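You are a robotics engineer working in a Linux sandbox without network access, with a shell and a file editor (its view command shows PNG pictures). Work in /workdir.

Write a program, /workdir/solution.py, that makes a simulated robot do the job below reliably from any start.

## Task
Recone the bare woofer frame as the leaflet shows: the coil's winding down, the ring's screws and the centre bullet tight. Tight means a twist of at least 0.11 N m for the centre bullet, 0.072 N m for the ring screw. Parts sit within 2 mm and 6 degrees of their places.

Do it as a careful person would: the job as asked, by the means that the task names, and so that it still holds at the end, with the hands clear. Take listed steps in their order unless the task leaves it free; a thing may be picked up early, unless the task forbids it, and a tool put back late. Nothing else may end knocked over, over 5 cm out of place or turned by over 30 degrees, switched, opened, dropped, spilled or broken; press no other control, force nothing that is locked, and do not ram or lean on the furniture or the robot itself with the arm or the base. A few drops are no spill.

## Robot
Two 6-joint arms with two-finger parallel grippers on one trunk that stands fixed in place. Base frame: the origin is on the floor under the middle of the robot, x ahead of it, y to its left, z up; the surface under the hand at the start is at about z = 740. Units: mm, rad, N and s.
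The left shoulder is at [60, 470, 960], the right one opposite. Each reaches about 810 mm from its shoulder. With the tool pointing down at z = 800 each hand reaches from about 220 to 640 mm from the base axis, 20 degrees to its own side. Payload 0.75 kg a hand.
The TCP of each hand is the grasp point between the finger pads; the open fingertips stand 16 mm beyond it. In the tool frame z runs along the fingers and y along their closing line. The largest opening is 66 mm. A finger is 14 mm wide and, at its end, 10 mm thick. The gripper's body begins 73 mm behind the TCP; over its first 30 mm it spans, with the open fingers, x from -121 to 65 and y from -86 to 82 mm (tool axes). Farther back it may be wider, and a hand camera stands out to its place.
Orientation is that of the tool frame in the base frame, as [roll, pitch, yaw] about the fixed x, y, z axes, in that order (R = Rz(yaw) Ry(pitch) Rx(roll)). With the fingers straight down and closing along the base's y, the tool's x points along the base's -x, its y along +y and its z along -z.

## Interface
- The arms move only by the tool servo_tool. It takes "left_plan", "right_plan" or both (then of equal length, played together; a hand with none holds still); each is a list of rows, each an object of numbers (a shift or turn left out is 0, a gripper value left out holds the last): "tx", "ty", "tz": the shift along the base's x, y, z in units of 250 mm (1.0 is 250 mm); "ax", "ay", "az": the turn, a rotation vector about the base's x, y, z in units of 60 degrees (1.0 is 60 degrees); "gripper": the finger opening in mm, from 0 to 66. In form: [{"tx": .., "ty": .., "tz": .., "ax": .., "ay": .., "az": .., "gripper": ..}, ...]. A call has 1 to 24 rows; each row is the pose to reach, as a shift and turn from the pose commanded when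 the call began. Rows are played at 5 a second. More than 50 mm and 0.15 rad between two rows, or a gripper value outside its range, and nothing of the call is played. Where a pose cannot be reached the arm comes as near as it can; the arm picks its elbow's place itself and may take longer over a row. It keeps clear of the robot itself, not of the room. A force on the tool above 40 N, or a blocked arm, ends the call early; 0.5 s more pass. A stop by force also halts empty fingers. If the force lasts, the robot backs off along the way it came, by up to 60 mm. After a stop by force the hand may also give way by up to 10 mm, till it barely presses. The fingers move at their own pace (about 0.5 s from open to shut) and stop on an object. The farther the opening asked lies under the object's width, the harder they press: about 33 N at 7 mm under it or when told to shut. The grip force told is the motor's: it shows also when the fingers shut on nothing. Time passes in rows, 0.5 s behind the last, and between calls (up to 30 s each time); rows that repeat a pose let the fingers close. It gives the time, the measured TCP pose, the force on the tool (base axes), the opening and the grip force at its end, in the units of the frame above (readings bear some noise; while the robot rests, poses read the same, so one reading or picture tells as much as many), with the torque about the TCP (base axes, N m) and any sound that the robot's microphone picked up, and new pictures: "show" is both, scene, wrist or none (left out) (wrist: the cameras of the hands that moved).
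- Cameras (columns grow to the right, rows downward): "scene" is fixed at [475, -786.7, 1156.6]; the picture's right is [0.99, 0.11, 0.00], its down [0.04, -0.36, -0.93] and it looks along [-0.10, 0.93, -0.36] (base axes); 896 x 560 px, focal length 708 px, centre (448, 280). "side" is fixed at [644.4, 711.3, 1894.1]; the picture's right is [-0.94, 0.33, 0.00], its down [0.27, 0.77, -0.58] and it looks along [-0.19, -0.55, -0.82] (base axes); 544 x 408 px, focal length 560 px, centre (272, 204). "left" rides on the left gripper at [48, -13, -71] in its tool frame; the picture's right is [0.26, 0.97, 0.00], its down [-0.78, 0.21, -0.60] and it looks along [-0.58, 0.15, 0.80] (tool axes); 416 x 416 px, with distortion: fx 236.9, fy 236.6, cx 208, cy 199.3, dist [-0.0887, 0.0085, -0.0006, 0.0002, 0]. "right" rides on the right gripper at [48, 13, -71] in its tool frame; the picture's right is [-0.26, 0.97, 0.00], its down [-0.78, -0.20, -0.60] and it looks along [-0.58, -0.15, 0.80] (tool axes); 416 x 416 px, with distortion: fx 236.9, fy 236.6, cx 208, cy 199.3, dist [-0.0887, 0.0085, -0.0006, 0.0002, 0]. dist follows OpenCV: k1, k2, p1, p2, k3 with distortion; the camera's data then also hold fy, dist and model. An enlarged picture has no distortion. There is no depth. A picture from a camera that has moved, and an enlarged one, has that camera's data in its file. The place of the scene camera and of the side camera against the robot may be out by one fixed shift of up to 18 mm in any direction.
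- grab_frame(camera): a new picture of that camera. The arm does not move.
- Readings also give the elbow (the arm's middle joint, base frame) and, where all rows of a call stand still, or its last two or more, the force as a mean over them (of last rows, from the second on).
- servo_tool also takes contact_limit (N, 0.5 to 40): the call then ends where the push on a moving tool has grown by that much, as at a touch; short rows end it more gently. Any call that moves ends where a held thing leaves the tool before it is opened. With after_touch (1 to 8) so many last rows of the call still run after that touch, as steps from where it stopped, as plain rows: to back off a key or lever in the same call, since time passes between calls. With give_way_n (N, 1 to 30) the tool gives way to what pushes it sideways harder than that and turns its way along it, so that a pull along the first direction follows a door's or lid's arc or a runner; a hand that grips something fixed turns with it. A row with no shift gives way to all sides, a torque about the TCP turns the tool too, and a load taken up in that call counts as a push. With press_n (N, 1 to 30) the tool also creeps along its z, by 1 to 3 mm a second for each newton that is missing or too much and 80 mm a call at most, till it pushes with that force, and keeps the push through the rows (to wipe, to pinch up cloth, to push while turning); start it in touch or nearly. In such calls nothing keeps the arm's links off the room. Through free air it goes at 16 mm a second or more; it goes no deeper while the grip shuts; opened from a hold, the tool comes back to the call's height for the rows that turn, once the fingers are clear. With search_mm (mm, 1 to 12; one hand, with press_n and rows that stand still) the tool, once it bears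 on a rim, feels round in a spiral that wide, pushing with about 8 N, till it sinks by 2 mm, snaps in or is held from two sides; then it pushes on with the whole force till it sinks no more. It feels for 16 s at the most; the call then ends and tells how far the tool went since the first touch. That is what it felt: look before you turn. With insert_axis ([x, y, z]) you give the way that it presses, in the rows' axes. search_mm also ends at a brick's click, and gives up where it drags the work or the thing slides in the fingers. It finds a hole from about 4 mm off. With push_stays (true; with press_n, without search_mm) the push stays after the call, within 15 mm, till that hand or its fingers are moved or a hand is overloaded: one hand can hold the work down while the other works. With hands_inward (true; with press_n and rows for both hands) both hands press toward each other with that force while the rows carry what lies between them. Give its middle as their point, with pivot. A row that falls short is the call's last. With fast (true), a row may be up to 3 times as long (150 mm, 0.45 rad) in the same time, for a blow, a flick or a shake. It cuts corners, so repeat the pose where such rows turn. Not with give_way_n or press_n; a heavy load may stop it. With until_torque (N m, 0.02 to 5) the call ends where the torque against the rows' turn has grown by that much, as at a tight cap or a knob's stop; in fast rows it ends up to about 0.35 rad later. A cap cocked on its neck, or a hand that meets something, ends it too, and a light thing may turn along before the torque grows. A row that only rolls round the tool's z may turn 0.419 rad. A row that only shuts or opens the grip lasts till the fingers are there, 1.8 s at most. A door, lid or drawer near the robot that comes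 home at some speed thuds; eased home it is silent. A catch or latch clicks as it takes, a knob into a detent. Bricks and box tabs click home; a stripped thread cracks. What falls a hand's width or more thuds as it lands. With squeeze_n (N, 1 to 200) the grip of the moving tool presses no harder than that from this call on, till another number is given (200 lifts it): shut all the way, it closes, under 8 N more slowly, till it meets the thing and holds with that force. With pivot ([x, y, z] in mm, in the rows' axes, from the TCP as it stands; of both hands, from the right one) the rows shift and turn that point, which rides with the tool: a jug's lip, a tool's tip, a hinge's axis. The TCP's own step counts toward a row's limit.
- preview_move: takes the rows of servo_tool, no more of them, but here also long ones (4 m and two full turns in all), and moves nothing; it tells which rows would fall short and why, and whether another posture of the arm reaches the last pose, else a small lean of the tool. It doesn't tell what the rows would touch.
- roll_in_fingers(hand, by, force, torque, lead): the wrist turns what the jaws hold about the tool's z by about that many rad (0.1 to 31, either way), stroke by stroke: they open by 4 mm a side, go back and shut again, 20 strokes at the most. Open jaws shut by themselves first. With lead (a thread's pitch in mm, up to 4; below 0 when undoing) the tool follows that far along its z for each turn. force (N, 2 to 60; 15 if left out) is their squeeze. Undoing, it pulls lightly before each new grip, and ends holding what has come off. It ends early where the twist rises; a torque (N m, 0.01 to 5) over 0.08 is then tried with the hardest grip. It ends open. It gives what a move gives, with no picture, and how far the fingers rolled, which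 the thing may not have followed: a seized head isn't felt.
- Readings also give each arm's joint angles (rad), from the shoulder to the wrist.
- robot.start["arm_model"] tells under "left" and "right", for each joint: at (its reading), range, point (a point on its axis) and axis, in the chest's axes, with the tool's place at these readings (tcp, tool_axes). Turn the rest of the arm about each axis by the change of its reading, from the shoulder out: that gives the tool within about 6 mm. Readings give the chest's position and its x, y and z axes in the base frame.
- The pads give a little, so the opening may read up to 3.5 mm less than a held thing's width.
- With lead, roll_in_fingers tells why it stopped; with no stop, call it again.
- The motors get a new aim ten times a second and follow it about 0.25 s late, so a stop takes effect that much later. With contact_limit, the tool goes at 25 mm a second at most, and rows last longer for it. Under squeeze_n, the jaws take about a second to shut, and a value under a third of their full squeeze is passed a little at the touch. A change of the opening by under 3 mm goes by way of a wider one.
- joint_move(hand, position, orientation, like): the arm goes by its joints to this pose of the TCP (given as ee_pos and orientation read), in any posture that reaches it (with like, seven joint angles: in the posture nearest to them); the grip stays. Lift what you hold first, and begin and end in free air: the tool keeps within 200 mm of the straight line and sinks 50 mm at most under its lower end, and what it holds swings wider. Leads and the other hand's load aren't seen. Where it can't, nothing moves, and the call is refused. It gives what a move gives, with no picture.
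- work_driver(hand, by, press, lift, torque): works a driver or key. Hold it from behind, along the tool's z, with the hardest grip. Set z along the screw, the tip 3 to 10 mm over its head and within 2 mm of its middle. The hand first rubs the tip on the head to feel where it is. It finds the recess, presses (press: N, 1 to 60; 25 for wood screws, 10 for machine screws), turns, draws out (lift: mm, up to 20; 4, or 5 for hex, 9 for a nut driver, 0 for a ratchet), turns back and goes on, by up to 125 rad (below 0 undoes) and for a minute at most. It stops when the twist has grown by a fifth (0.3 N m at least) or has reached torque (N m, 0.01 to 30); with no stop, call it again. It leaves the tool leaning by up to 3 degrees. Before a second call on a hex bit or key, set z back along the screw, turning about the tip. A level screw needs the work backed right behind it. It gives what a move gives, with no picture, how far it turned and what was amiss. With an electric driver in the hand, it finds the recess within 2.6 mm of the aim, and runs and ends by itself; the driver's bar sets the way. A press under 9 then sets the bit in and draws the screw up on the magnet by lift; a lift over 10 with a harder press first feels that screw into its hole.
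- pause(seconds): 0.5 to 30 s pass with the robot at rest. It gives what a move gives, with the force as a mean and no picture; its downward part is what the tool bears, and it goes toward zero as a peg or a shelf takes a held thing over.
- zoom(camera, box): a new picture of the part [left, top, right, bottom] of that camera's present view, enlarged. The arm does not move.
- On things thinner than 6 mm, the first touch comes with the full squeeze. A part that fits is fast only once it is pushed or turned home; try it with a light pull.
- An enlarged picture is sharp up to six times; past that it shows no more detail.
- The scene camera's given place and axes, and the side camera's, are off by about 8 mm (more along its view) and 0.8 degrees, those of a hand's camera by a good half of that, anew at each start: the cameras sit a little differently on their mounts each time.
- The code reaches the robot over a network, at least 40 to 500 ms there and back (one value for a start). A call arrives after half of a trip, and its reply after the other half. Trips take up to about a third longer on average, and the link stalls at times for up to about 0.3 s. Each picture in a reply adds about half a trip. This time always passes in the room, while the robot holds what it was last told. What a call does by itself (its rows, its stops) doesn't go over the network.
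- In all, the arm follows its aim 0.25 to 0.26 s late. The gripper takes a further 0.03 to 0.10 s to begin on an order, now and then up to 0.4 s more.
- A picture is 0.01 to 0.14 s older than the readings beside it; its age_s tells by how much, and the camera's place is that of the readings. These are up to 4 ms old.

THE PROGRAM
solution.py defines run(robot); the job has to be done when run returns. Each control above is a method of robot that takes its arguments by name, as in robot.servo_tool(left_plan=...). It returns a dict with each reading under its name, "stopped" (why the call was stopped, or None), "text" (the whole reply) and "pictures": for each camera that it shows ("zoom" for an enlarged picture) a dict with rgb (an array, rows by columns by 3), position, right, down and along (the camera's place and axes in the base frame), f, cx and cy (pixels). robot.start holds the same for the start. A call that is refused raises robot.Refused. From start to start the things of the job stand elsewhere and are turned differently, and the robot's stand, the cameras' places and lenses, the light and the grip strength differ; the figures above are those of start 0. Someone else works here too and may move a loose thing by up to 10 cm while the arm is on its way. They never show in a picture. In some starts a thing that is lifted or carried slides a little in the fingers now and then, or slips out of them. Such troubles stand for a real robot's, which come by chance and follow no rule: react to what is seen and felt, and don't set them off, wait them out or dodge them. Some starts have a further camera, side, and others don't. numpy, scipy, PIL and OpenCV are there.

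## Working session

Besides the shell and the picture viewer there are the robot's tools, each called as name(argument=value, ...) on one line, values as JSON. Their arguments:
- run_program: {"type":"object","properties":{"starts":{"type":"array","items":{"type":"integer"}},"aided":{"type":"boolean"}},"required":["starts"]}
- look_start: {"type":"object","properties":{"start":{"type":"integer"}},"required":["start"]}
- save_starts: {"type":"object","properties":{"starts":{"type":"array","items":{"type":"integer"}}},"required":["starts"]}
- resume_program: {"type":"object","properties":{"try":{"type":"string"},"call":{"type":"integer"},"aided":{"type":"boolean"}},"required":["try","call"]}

Start 0 reads:
clock: 0.0
left_ee_pos: [328.5, 131.3, 1055.7]
left_orientation: [3.133, -0.008, 3.14]
left_wrist_force: [0.5, -0.5, 0.4]
left_moment: [-0.02, -0.03, 0.02]
left_gripper_width: 66.0
left_finger_force: 0.2
left_joint angles: [0.901, 0.264, 0.0, 1.236, 0.003, 1.656, 0.897]
left_elbow: [142.0, 363.3, 1233.3]
right_ee_pos: [310.3, -170.8, 1098.8]
right_orientation: [-3.133, -0.007, -3.14]
right_wrist_force: [1.0, -0.8, 0.1]
right_moment: [0.02, -0.03, 0.03]
right_gripper_width: 66.1
right_finger_force: 0.1
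right_joint angles: [0.874, 0.124, 0.0, 1.285, 0.0, 1.745, 0.873]
right_elbow: [120.2, -393.8, 1251.9]
chest position: [0.3, -0.2, 960.0]
chest axes: [[1.0, 0.0004, 0.0], [-0.0004, 1.0, 0.0], [0.0, 0.0, 1.0]]
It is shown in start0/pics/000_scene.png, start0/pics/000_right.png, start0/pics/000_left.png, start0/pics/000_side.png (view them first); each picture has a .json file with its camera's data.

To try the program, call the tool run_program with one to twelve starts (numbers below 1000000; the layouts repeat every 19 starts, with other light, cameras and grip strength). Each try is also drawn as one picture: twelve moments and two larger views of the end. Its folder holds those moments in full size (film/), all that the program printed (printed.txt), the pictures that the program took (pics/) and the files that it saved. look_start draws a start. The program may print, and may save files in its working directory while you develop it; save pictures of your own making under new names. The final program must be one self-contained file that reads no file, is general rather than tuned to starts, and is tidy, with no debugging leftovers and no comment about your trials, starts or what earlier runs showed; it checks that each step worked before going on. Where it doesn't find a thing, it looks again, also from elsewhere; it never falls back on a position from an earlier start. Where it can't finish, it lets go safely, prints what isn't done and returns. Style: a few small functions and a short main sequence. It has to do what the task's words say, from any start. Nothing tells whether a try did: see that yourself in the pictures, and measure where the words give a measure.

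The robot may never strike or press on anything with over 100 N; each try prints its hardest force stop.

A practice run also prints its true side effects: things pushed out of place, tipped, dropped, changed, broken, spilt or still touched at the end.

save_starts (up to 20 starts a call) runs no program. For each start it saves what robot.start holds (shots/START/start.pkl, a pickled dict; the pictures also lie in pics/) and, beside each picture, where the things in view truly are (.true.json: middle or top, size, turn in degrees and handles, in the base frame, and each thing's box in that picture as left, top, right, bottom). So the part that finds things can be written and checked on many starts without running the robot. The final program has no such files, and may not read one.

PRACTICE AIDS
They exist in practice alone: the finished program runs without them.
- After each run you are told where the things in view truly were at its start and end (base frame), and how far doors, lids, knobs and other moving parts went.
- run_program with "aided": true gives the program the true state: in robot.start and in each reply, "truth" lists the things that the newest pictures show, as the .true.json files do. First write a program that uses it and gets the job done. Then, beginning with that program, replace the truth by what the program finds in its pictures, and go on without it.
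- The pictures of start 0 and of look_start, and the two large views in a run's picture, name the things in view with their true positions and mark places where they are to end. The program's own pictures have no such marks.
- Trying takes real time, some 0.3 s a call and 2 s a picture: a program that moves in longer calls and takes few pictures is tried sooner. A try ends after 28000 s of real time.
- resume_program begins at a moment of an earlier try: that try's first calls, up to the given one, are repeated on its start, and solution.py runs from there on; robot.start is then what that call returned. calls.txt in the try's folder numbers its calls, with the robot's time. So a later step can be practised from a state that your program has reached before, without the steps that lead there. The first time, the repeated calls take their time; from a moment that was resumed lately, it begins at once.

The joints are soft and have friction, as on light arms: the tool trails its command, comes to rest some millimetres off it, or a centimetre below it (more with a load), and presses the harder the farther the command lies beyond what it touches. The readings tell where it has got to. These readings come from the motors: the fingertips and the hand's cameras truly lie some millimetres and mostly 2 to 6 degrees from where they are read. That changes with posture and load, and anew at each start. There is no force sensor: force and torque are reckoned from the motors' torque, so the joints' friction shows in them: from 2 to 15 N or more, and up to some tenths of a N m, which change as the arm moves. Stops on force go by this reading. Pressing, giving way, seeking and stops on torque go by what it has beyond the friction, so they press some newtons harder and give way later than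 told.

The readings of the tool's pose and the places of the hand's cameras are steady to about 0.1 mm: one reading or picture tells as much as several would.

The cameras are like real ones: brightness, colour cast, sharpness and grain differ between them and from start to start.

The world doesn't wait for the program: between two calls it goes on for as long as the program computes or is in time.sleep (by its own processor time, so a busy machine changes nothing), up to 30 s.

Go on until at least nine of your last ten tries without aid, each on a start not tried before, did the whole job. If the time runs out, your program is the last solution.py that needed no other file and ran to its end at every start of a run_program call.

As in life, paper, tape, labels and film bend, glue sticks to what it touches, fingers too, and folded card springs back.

```bash
cd /workdir; ls -laR . | head -60; for f in start0/pics/*.json; do echo $f; cat $f; echo; done; nproc; free -g; python3 -V
```

```text
.:
total 16
drwxr-xr-x  4 agent agent 4096 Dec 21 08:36 .
drwxr-xr-x 22 root  root  4096 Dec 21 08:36 ..
drwxr-xr-x  2 agent agent 4096 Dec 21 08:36 pics
drwxr-xr-x  3 agent agent 4096 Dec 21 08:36 start0

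./pics:
total 8
drwxr-xr-x 2 agent agent 4096 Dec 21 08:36 .
drwxr-xr-x 4 agent agent 4096 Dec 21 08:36 ..

./start0:
total 12
drwxr-xr-x 3 agent agent 4096 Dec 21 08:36 .
drwxr-xr-x 4 agent agent 4096 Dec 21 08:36 ..
drwxr-xr-x 2 agent agent 4096 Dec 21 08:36 pics

./start0/pics:
total 1408
drwxr-xr-x 2 agent agent   4096 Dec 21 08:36 .
drwxr-xr-x 3 agent agent   4096 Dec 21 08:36 ..
-rw-r--r-- 1 agent agent    272 Jan  1  1970 000_left.json
-rw-r--r-- 1 agent agent 220564 Jan  1  1970 000_left.png
-rw-r--r-- 1 agent agent    277 Jan  1  1970 000_right.json
-rw-r--r-- 1 agent agent 217798 Jan  1  1970 000_right.png
-rw-r--r-- 1 agent agent    195 Jan  1  1970 000_scene.json
-rw-r--r-- 1 agent agent 654475 Jan  1  1970 000_scene.png
-rw-r--r-- 1 agent agent    195 Jan  1  1970 000_side.json
-rw-r--r-- 1 agent agent 315770 Jan  1  1970 000_side.png
start0/pics/000_left.json
{"position": [281.1, 117.3, 1126.9], "right": [-0.2543, 0.9671, 0.0106], "down": [0.782, 0.1992, 0.5906], "along": [0.569, 0.1584, -0.807], "f": 236.9, "cx": 208.0, "cy": 199.3, "fy": 236.6, "dist": [-0.0887, 0.0085, -0.0006, 0.0002, 0], "model": "radial", "age_s": 0.018}
start0/pics/000_right.json
{"position": [262.6, -157.7, 1170.8], "right": [0.2548, 0.9669, -0.0105], "down": [0.7799, -0.199, 0.5934], "along": [0.5717, -0.1594, -0.8048], "f": 236.9, "cx": 208.0, "cy": 199.3, "fy": 236.6, "dist": [-0.0887, 0.0085, -0.0006, 0.0002, 0], "model": "radial", "age_s": 0.034}
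start0/pics/000_scene.json
{"position": [475.0, -786.7, 1156.6], "right": [0.9937, 0.1123, 0.0], "down": [0.0406, -0.359, -0.9325], "along": [-0.1047, 0.9266, -0.3612], "f": 707.9, "cx": 448.0, "cy": 280.0, "age_s": 0.025}
start0/pics/000_side.json
{"position": [644.4, 711.3, 1894.1], "right": [-0.9432, 0.3322, 0.0], "down": [0.2708, 0.769, -0.5791], "along": [-0.1924, -0.5462, -0.8153], "f": 560.5, "cx": 272.0, "cy": 204.0, "age_s": 0.045}
2
               total        used        free      shared  buff/cache   available
Mem:               3           0           3           0           0           3
Swap:              0           0           0
Python 3.13.15
```

View /workdir/start0/pics/000_scene.png

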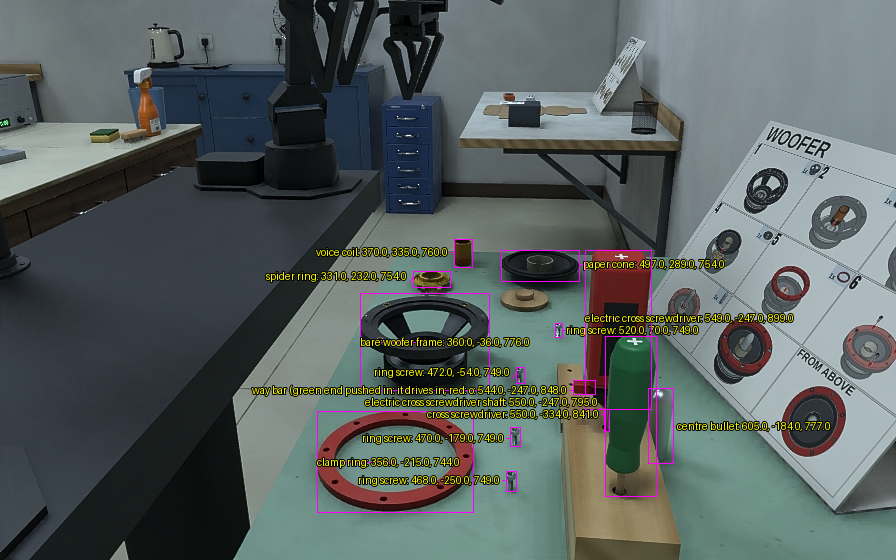

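View /workdir/start0/pics/000_right.png

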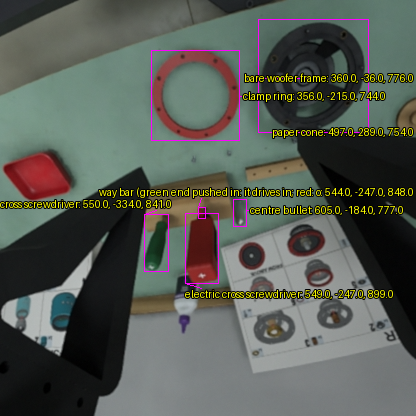

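View /workdir/start0/pics/000_left.png

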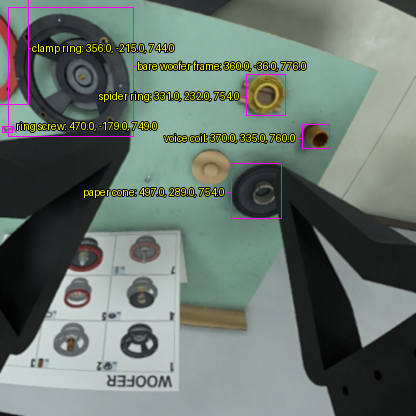

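View /workdir/start0/pics/000_side.png

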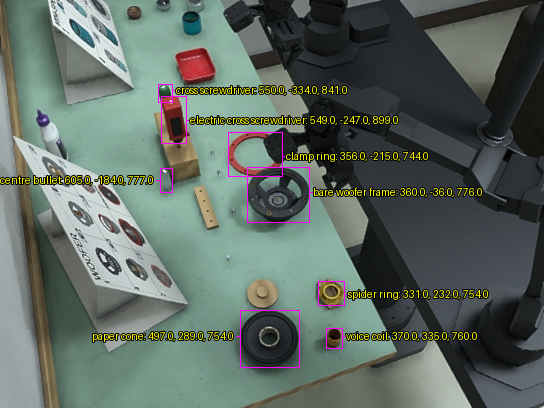

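save_starts(starts=[0,1,2,3,4,5,6,7,8,9,10,11,12,13,14,15,16,17,18])

```text
shots/0: start.pkl, pics/000_scene.true.json, pics/000_right.true.json, pics/000_left.true.json, pics/000_side.true.json
shots/1: start.pkl, pics/000_scene.true.json, pics/000_right.true.json, pics/000_left.true.json, pics/000_side.true.json
shots/2: start.pkl, pics/000_scene.true.json, pics/000_right.true.json, pics/000_left.true.json, pics/000_side.true.json
shots/3: start.pkl, pics/000_scene.true.json, pics/000_right.true.json, pics/000_left.true.json, pics/000_side.true.json
shots/4: start.pkl, pics/000_scene.true.json, pics/000_right.true.json, pics/000_left.true.json, pics/000_side.true.json
shots/5: start.pkl, pics/000_scene.true.json, pics/000_right.true.json, pics/000_left.true.json, pics/000_side.true.json
shots/6: start.pkl, pics/000_scene.true.json, pics/000_right.true.json, pics/000_left.true.json, pics/000_side.true.json
shots/7: start.pkl, pics/000_scene.true.json, pics/000_right.true.json, pics/000_left.true.json, pics/000_side.true.json
shots/8: start.pkl, pics/000_scene.true.json, pics/000_right.true.json, pics/000_left.true.json, pics/000_side.true.json
shots/9: start.pkl, pics/000_scene.true.json, pics/000_right.true.json, pics/000_left.true.json, pics/000_side.true.json
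shots/10: start.pkl, pics/000_scene.true.json, pics/000_right.true.json, pics/000_left.true.json, pics/000_side.true.json
shots/11: start.pkl, pics/000_scene.true.json, pics/000_right.true.json, pics/000_left.true.json, pics/000_side.true.json
shots/12: start.pkl, pics/000_scene.true.json, pics/000_right.true.json, pics/000_left.true.json, pics/000_side.true.json
shots/13: start.pkl, pics/000_scene.true.json, pics/000_right.true.json, pics/000_left.true.json, pics/000_side.true.json
shots/14: start.pkl, pics/000_scene.true.json, pics/000_right.true.json, pics/000_left.true.json, pics/000_side.true.json
shots/15: start.pkl, pics/000_scene.true.json, pics/000_right.true.json, pics/000_left.true.json, pics/000_side.true.json
shots/16: start.pkl, pics/000_scene.true.json, pics/000_right.true.json, pics/000_left.true.json, pics/000_side.true.json
shots/17: start.pkl, pics/000_scene.true.json, pics/000_right.true.json, pics/000_left.true.json, pics/000_side.true.json
shots/18: start.pkl, pics/000_scene.true.json, pics/000_right.true.json, pics/000_left.true.json, pics/000_side.true.json
```

```bash
cd /workdir; ls -R shots/0; cat shots/0/pics/000_scene.true.json; echo; python3 -c "
import pickle
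d=pickle.load(open('shots/0/start.pkl','rb'))
for k,v in d.items():
    if k=='pictures':
        for c,p in v.items(): print(c,{a:(b.shape if a=='rgb' else b) for a,b in p.items()})
    else: print(k,repr(v))
"
```

```text
shots/0:
pics
start.pkl

shots/0/pics:
000_left.json
000_left.png
000_left.true.json
000_right.json
000_right.png
000_right.true.json
000_scene.json
000_scene.png
000_scene.true.json
000_side.json
000_side.png
000_side.true.json
{"time_s": 0.0, "things": [{"name": "bare woofer frame", "centre": [360.0, -36.0, 776.0], "size": [149.0, 149.0, 72.0], "yaw": -84.0, "tilt": 0, "foot_top_z": [740.0, 812.0], "box": [360, 293, 489, 390]}, {"name": "voice coil", "centre": [370.0, 335.0, 760.0], "size": [29.0, 29.0, 40.0], "yaw": 162.0, "tilt": 0, "foot_top_z": [740.0, 780.0], "box": [454, 239, 472, 267]}, {"name": "spider ring", "centre": [331.0, 232.0, 754.0], "size": [58.0, 58.0, 8.0], "yaw": -90.0, "tilt": 0, "foot_top_z": [750.0, 758.0], "box": [413, 271, 450, 287]}, {"name": "paper cone", "centre": [497.0, 289.0, 754.0], "size": [123.0, 123.0, 28.0], "yaw": -97.0, "tilt": 0, "foot_top_z": [740.0, 768.0], "box": [501, 250, 579, 281]}, {"name": "clamp ring", "centre": [356.0, -215.0, 744.0], "size": [150.0, 150.0, 8.0], "yaw": -88.0, "tilt": 0, "foot_top_z": [740.0, 748.0], "box": [317, 411, 473, 512]}, {"name": "centre bullet", "centre": [605.0, -184.0, 777.0], "size": [23.0, 23.0, 74.0], "yaw": -32.0, "tilt": 0, "foot_top_z": [740.0, 814.0], "box": [648, 388, 673, 463]}, {"name": "ring screw", "centre": [470.0, -179.0, 749.0], "size": [9.0, 9.0, 18.0], "yaw": -28.0, "tilt": 0, "foot_top_z": [740.0, 758.0], "box": [510, 427, 520, 446]}, {"name": "ring screw", "centre": [520.0, 70.0, 749.0], "size": [9.0, 9.0, 18.0], "yaw": -96.0, "tilt": 0, "foot_top_z": [740.0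, 758.0], "box": [555, 323, 562, 337]}, {"name": "ring screw", "centre": [472.0, -54.0, 749.0], "size": [9.0, 9.0, 18.0], "yaw": 24.0, "tilt": 0, "foot_top_z": [740.0, 758.0], "box": [516, 367, 524, 383]}, {"name": "ring screw", "centre": [468.0, -250.0, 749.0], "size": [9.0, 9.0, 18.0], "yaw": -104.0, "tilt": 0, "foot_top_z": [740.0, 758.0], "box": [506, 471, 516, 491]}, {"name": "electric cross screwdriver", "centre": [549.0, -247.0, 899.0], "size": [42.0, 42.0, 134.0], "yaw": -90.0, "tilt": 0, "foot_top_z": [832.0, 966.0], "box": [585, 250, 651, 409]}, {"name": "way bar (green end pushed in: it drives in; red: o", "centre": [544.0, -247.0, 848.0], "moves": "slides", "axis": [-1.0, 0.0, -0.01], "now": 5.0, "shut_open": [-5.0, 5.0], "box": [573, 380, 595, 394]}, {"name": "cross screwdriver", "centre": [550.0, -334.0, 841.0], "size": [32.0, 28.0, 190.0], "yaw": -90.0, "tilt": 1, "foot_top_z": [746.0, 936.0], "box": [605, 336, 656, 496]}, {"name": "electric cross screwdriver shaft", "centre": [550.0, -247.0, 795.0], "moves": "turns", "axis": [-0.01, 0.0, 1.0], "pivot": [550.0, -247.0, 746.0], "now": -0.0, "shut_open": [0.0, 360.0], "box": [604, 409, 609, 431]}]}
stopped None
text 'clock: 0.0\nleft_ee_pos: [328.5, 131.3, 1055.7]\nleft_orientation: [3.133, -0.008, 3.14]\nleft_wrist_force: [0.5, -0.5, 0.4]\nleft_moment: [-0.02, -0.03, 0.02]\nleft_gripper_width: 66.0\nleft_finger_force: 0.2\nleft_joint angles: [0.901, 0.264, 0.0, 1.236, 0.003, 1.656, 0.897]\nleft_elbow: [142.0, 363.3, 1233.3]\nright_ee_pos: [310.3, -170.8, 1098.8]\nright_orientation: [-3.133, -0.007, -3.14]\nright_wrist_force: [1.0, -0.8, 0.1]\nright_moment: [0.02, -0.03, 0.03]\nright_gripper_width: 66.1\nright_finger_force: 0.1\nright_joint angles: [0.874, 0.124, 0.0, 1.285, 0.0, 1.745, 0.873]\nright_elbow: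 [120.2, -393.8, 1251.9]\nchest position: [0.3, -0.2, 960.0]\nchest axes: [[1.0, 0.0004, 0.0], [-0.0004, 1.0, 0.0], [0.0, 0.0, 1.0]]'
clock 0.0
left_ee_pos [328.5, 131.3, 1055.7]
left_orientation [3.133, -0.008, 3.14]
left_wrist_force [0.5, -0.5, 0.4]
left_moment [-0.02, -0.03, 0.02]
left_gripper_width 66.0
left_finger_force 0.2
left_joint angles [0.901, 0.264, 0.0, 1.236, 0.003, 1.656, 0.897]
left_elbow [142.0, 363.3, 1233.3]
right_ee_pos [310.3, -170.8, 1098.8]
right_orientation [-3.133, -0.007, -3.14]
right_wrist_force [1.0, -0.8, 0.1]
right_moment [0.02, -0.03, 0.03]
right_gripper_width 66.1
right_finger_force 0.1
right_joint angles [0.874, 0.124, 0.0, 1.285, 0.0, 1.745, 0.873]
right_elbow [120.2, -393.8, 1251.9]
chest position [0.3, -0.2, 960.0]
chest axes [[1.0, 0.0004, 0.0], [-0.0004, 1.0, 0.0], [0.0, 0.0, 1.0]]
scene {'position': array([ 475. , -786.7, 1156.6]), 'right': array([0.9937, 0.1123, 0.    ]), 'down': array([ 0.0406, -0.359 , -0.9325]), 'along': array([-0.1047,  0.9266, -0.3612]), 'f': 707.9, 'cx': 448.0, 'cy': 280.0, 'age_s': 0.025, 'rgb': (560, 896, 3)}
right {'position': array([ 262.6, -157.7, 1170.8]), 'right': array([ 0.2548,  0.9669, -0.0105]), 'down': array([ 0.7799, -0.199 ,  0.5934]), 'along': array([ 0.5717, -0.1594, -0.8048]), 'f': 236.9, 'cx': 208.0, 'cy': 199.3, 'fy': 236.6, 'dist': array([-0.0887,  0.0085, -0.0006,  0.0002,  0.    ]), 'model': 'radial', 'age_s': 0.034, 'rgb': (416, 416, 3)}
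left {'position': array([ 281.1,  117.3, 1126.9]), 'right': array([-0.2543,  0.9671,  0.0106]), 'down': array([0.782 , 0.1992, 0.5906]), 'along': array([ 0.569 ,  0.1584, -0.807 ]), 'f': 236.9, 'cx': 208.0, 'cy': 199.3, 'fy': 236.6, 'dist': array([-0.0887,  0.0085, -0.0006,  0.0002,  0.    ]), 'model': 'radial', 'age_s': 0.018, 'rgb': (416, 416, 3)}
side {'position': array([ 644.4,  711.3, 1894.1]), 'right': array([-0.9432,  0.3322,  0.    ]), 'down': array([ 0.2708,  0.769 , -0.5791]), 'along': array([-0.1924, -0.5462, -0.8153]), 'f': 560.5, 'cx': 272.0, 'cy': 204.0, 'age_s': 0.045, 'rgb': (408, 544, 3)}
arm_model {'left': {'at': [0.89972, 0.26354, 0.0, 1.23534, 0.00262, 1.65544, 0.8978], 'range': [[-3.05433, 3.05433], [-1.81514, 1.22173], [0.0, 0.0], [0.03491, 3.10669], [-3.05433, 3.05433], [-1.8326, 2.19911], [-3.05433, 3.05433]], 'point': [[60.0, 470.0, -48.1], [60.0, 470.0, 0.0], [60.0, 470.0, 0.0], [144.4, 363.7, 274.1], [268.4, 207.5, 288.5], [330.4, 129.4, 295.7], [329.3, 130.3, 190.9]], 'axis': [[0.0, 0.0, -1.0], [0.7832, 0.6218, 0.0], [0.0, 0.0, 0.0], [0.7832, 0.6218, 0.0], [-0.6202, 0.7812, -0.0718], [0.7833, 0.6216, -0.0027], [0.0101, -0.0084, 0.9999]], 'slides': [False, False, False, False, False, False, False], 'tcp': [328.5, 131.1, 95.9], 'tool_axes': [[-1.0, 0.0013, 0.0093], [0.0014, 1.0, 0.0084], [-0.0093, 0.0084, -0.9999]]}, 'right': {'at': [0.87476, 0.12392, 0.0, 1.28456, -0.0007, 1.74463, 0.87232], 'range': [[-3.05433, 3.05433], [-1.81514, 1.22173], [0.0, 0.0], [0.03491, 3.10669], [-3.05433, 3.05433], [-1.8326, 2.19911], [-3.05433, 3.05433]], 'point': [[60.0, -470.0, -48.0], [60.0, -470.0, 0.0], [60.0, -470.0, 0.0], [121.7, -396.2, 290.3], [248.2, -244.7, 322.6], [311.5, -169.0, 338.8], [310.8, -170.0, 234.0]], 'axis': [[0.0, 0.0, 1.0], [-0.7673, 0.6412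, 0.0], [0.0, 0.0, 0.0], [-0.7673, 0.6412, 0.0], [0.6328, 0.7573, 0.1615], [-0.7673, 0.6413, -0.0007], [-0.0069, -0.0094, -0.9999]], 'slides': [False, False, False, False, False, False, False], 'tcp': [310.2, -170.9, 139.0], 'tool_axes': [[-1.0, -0.0014, 0.0061], [-0.0015, 1.0, -0.0094], [-0.0061, -0.0094, -0.9999]]}}
```

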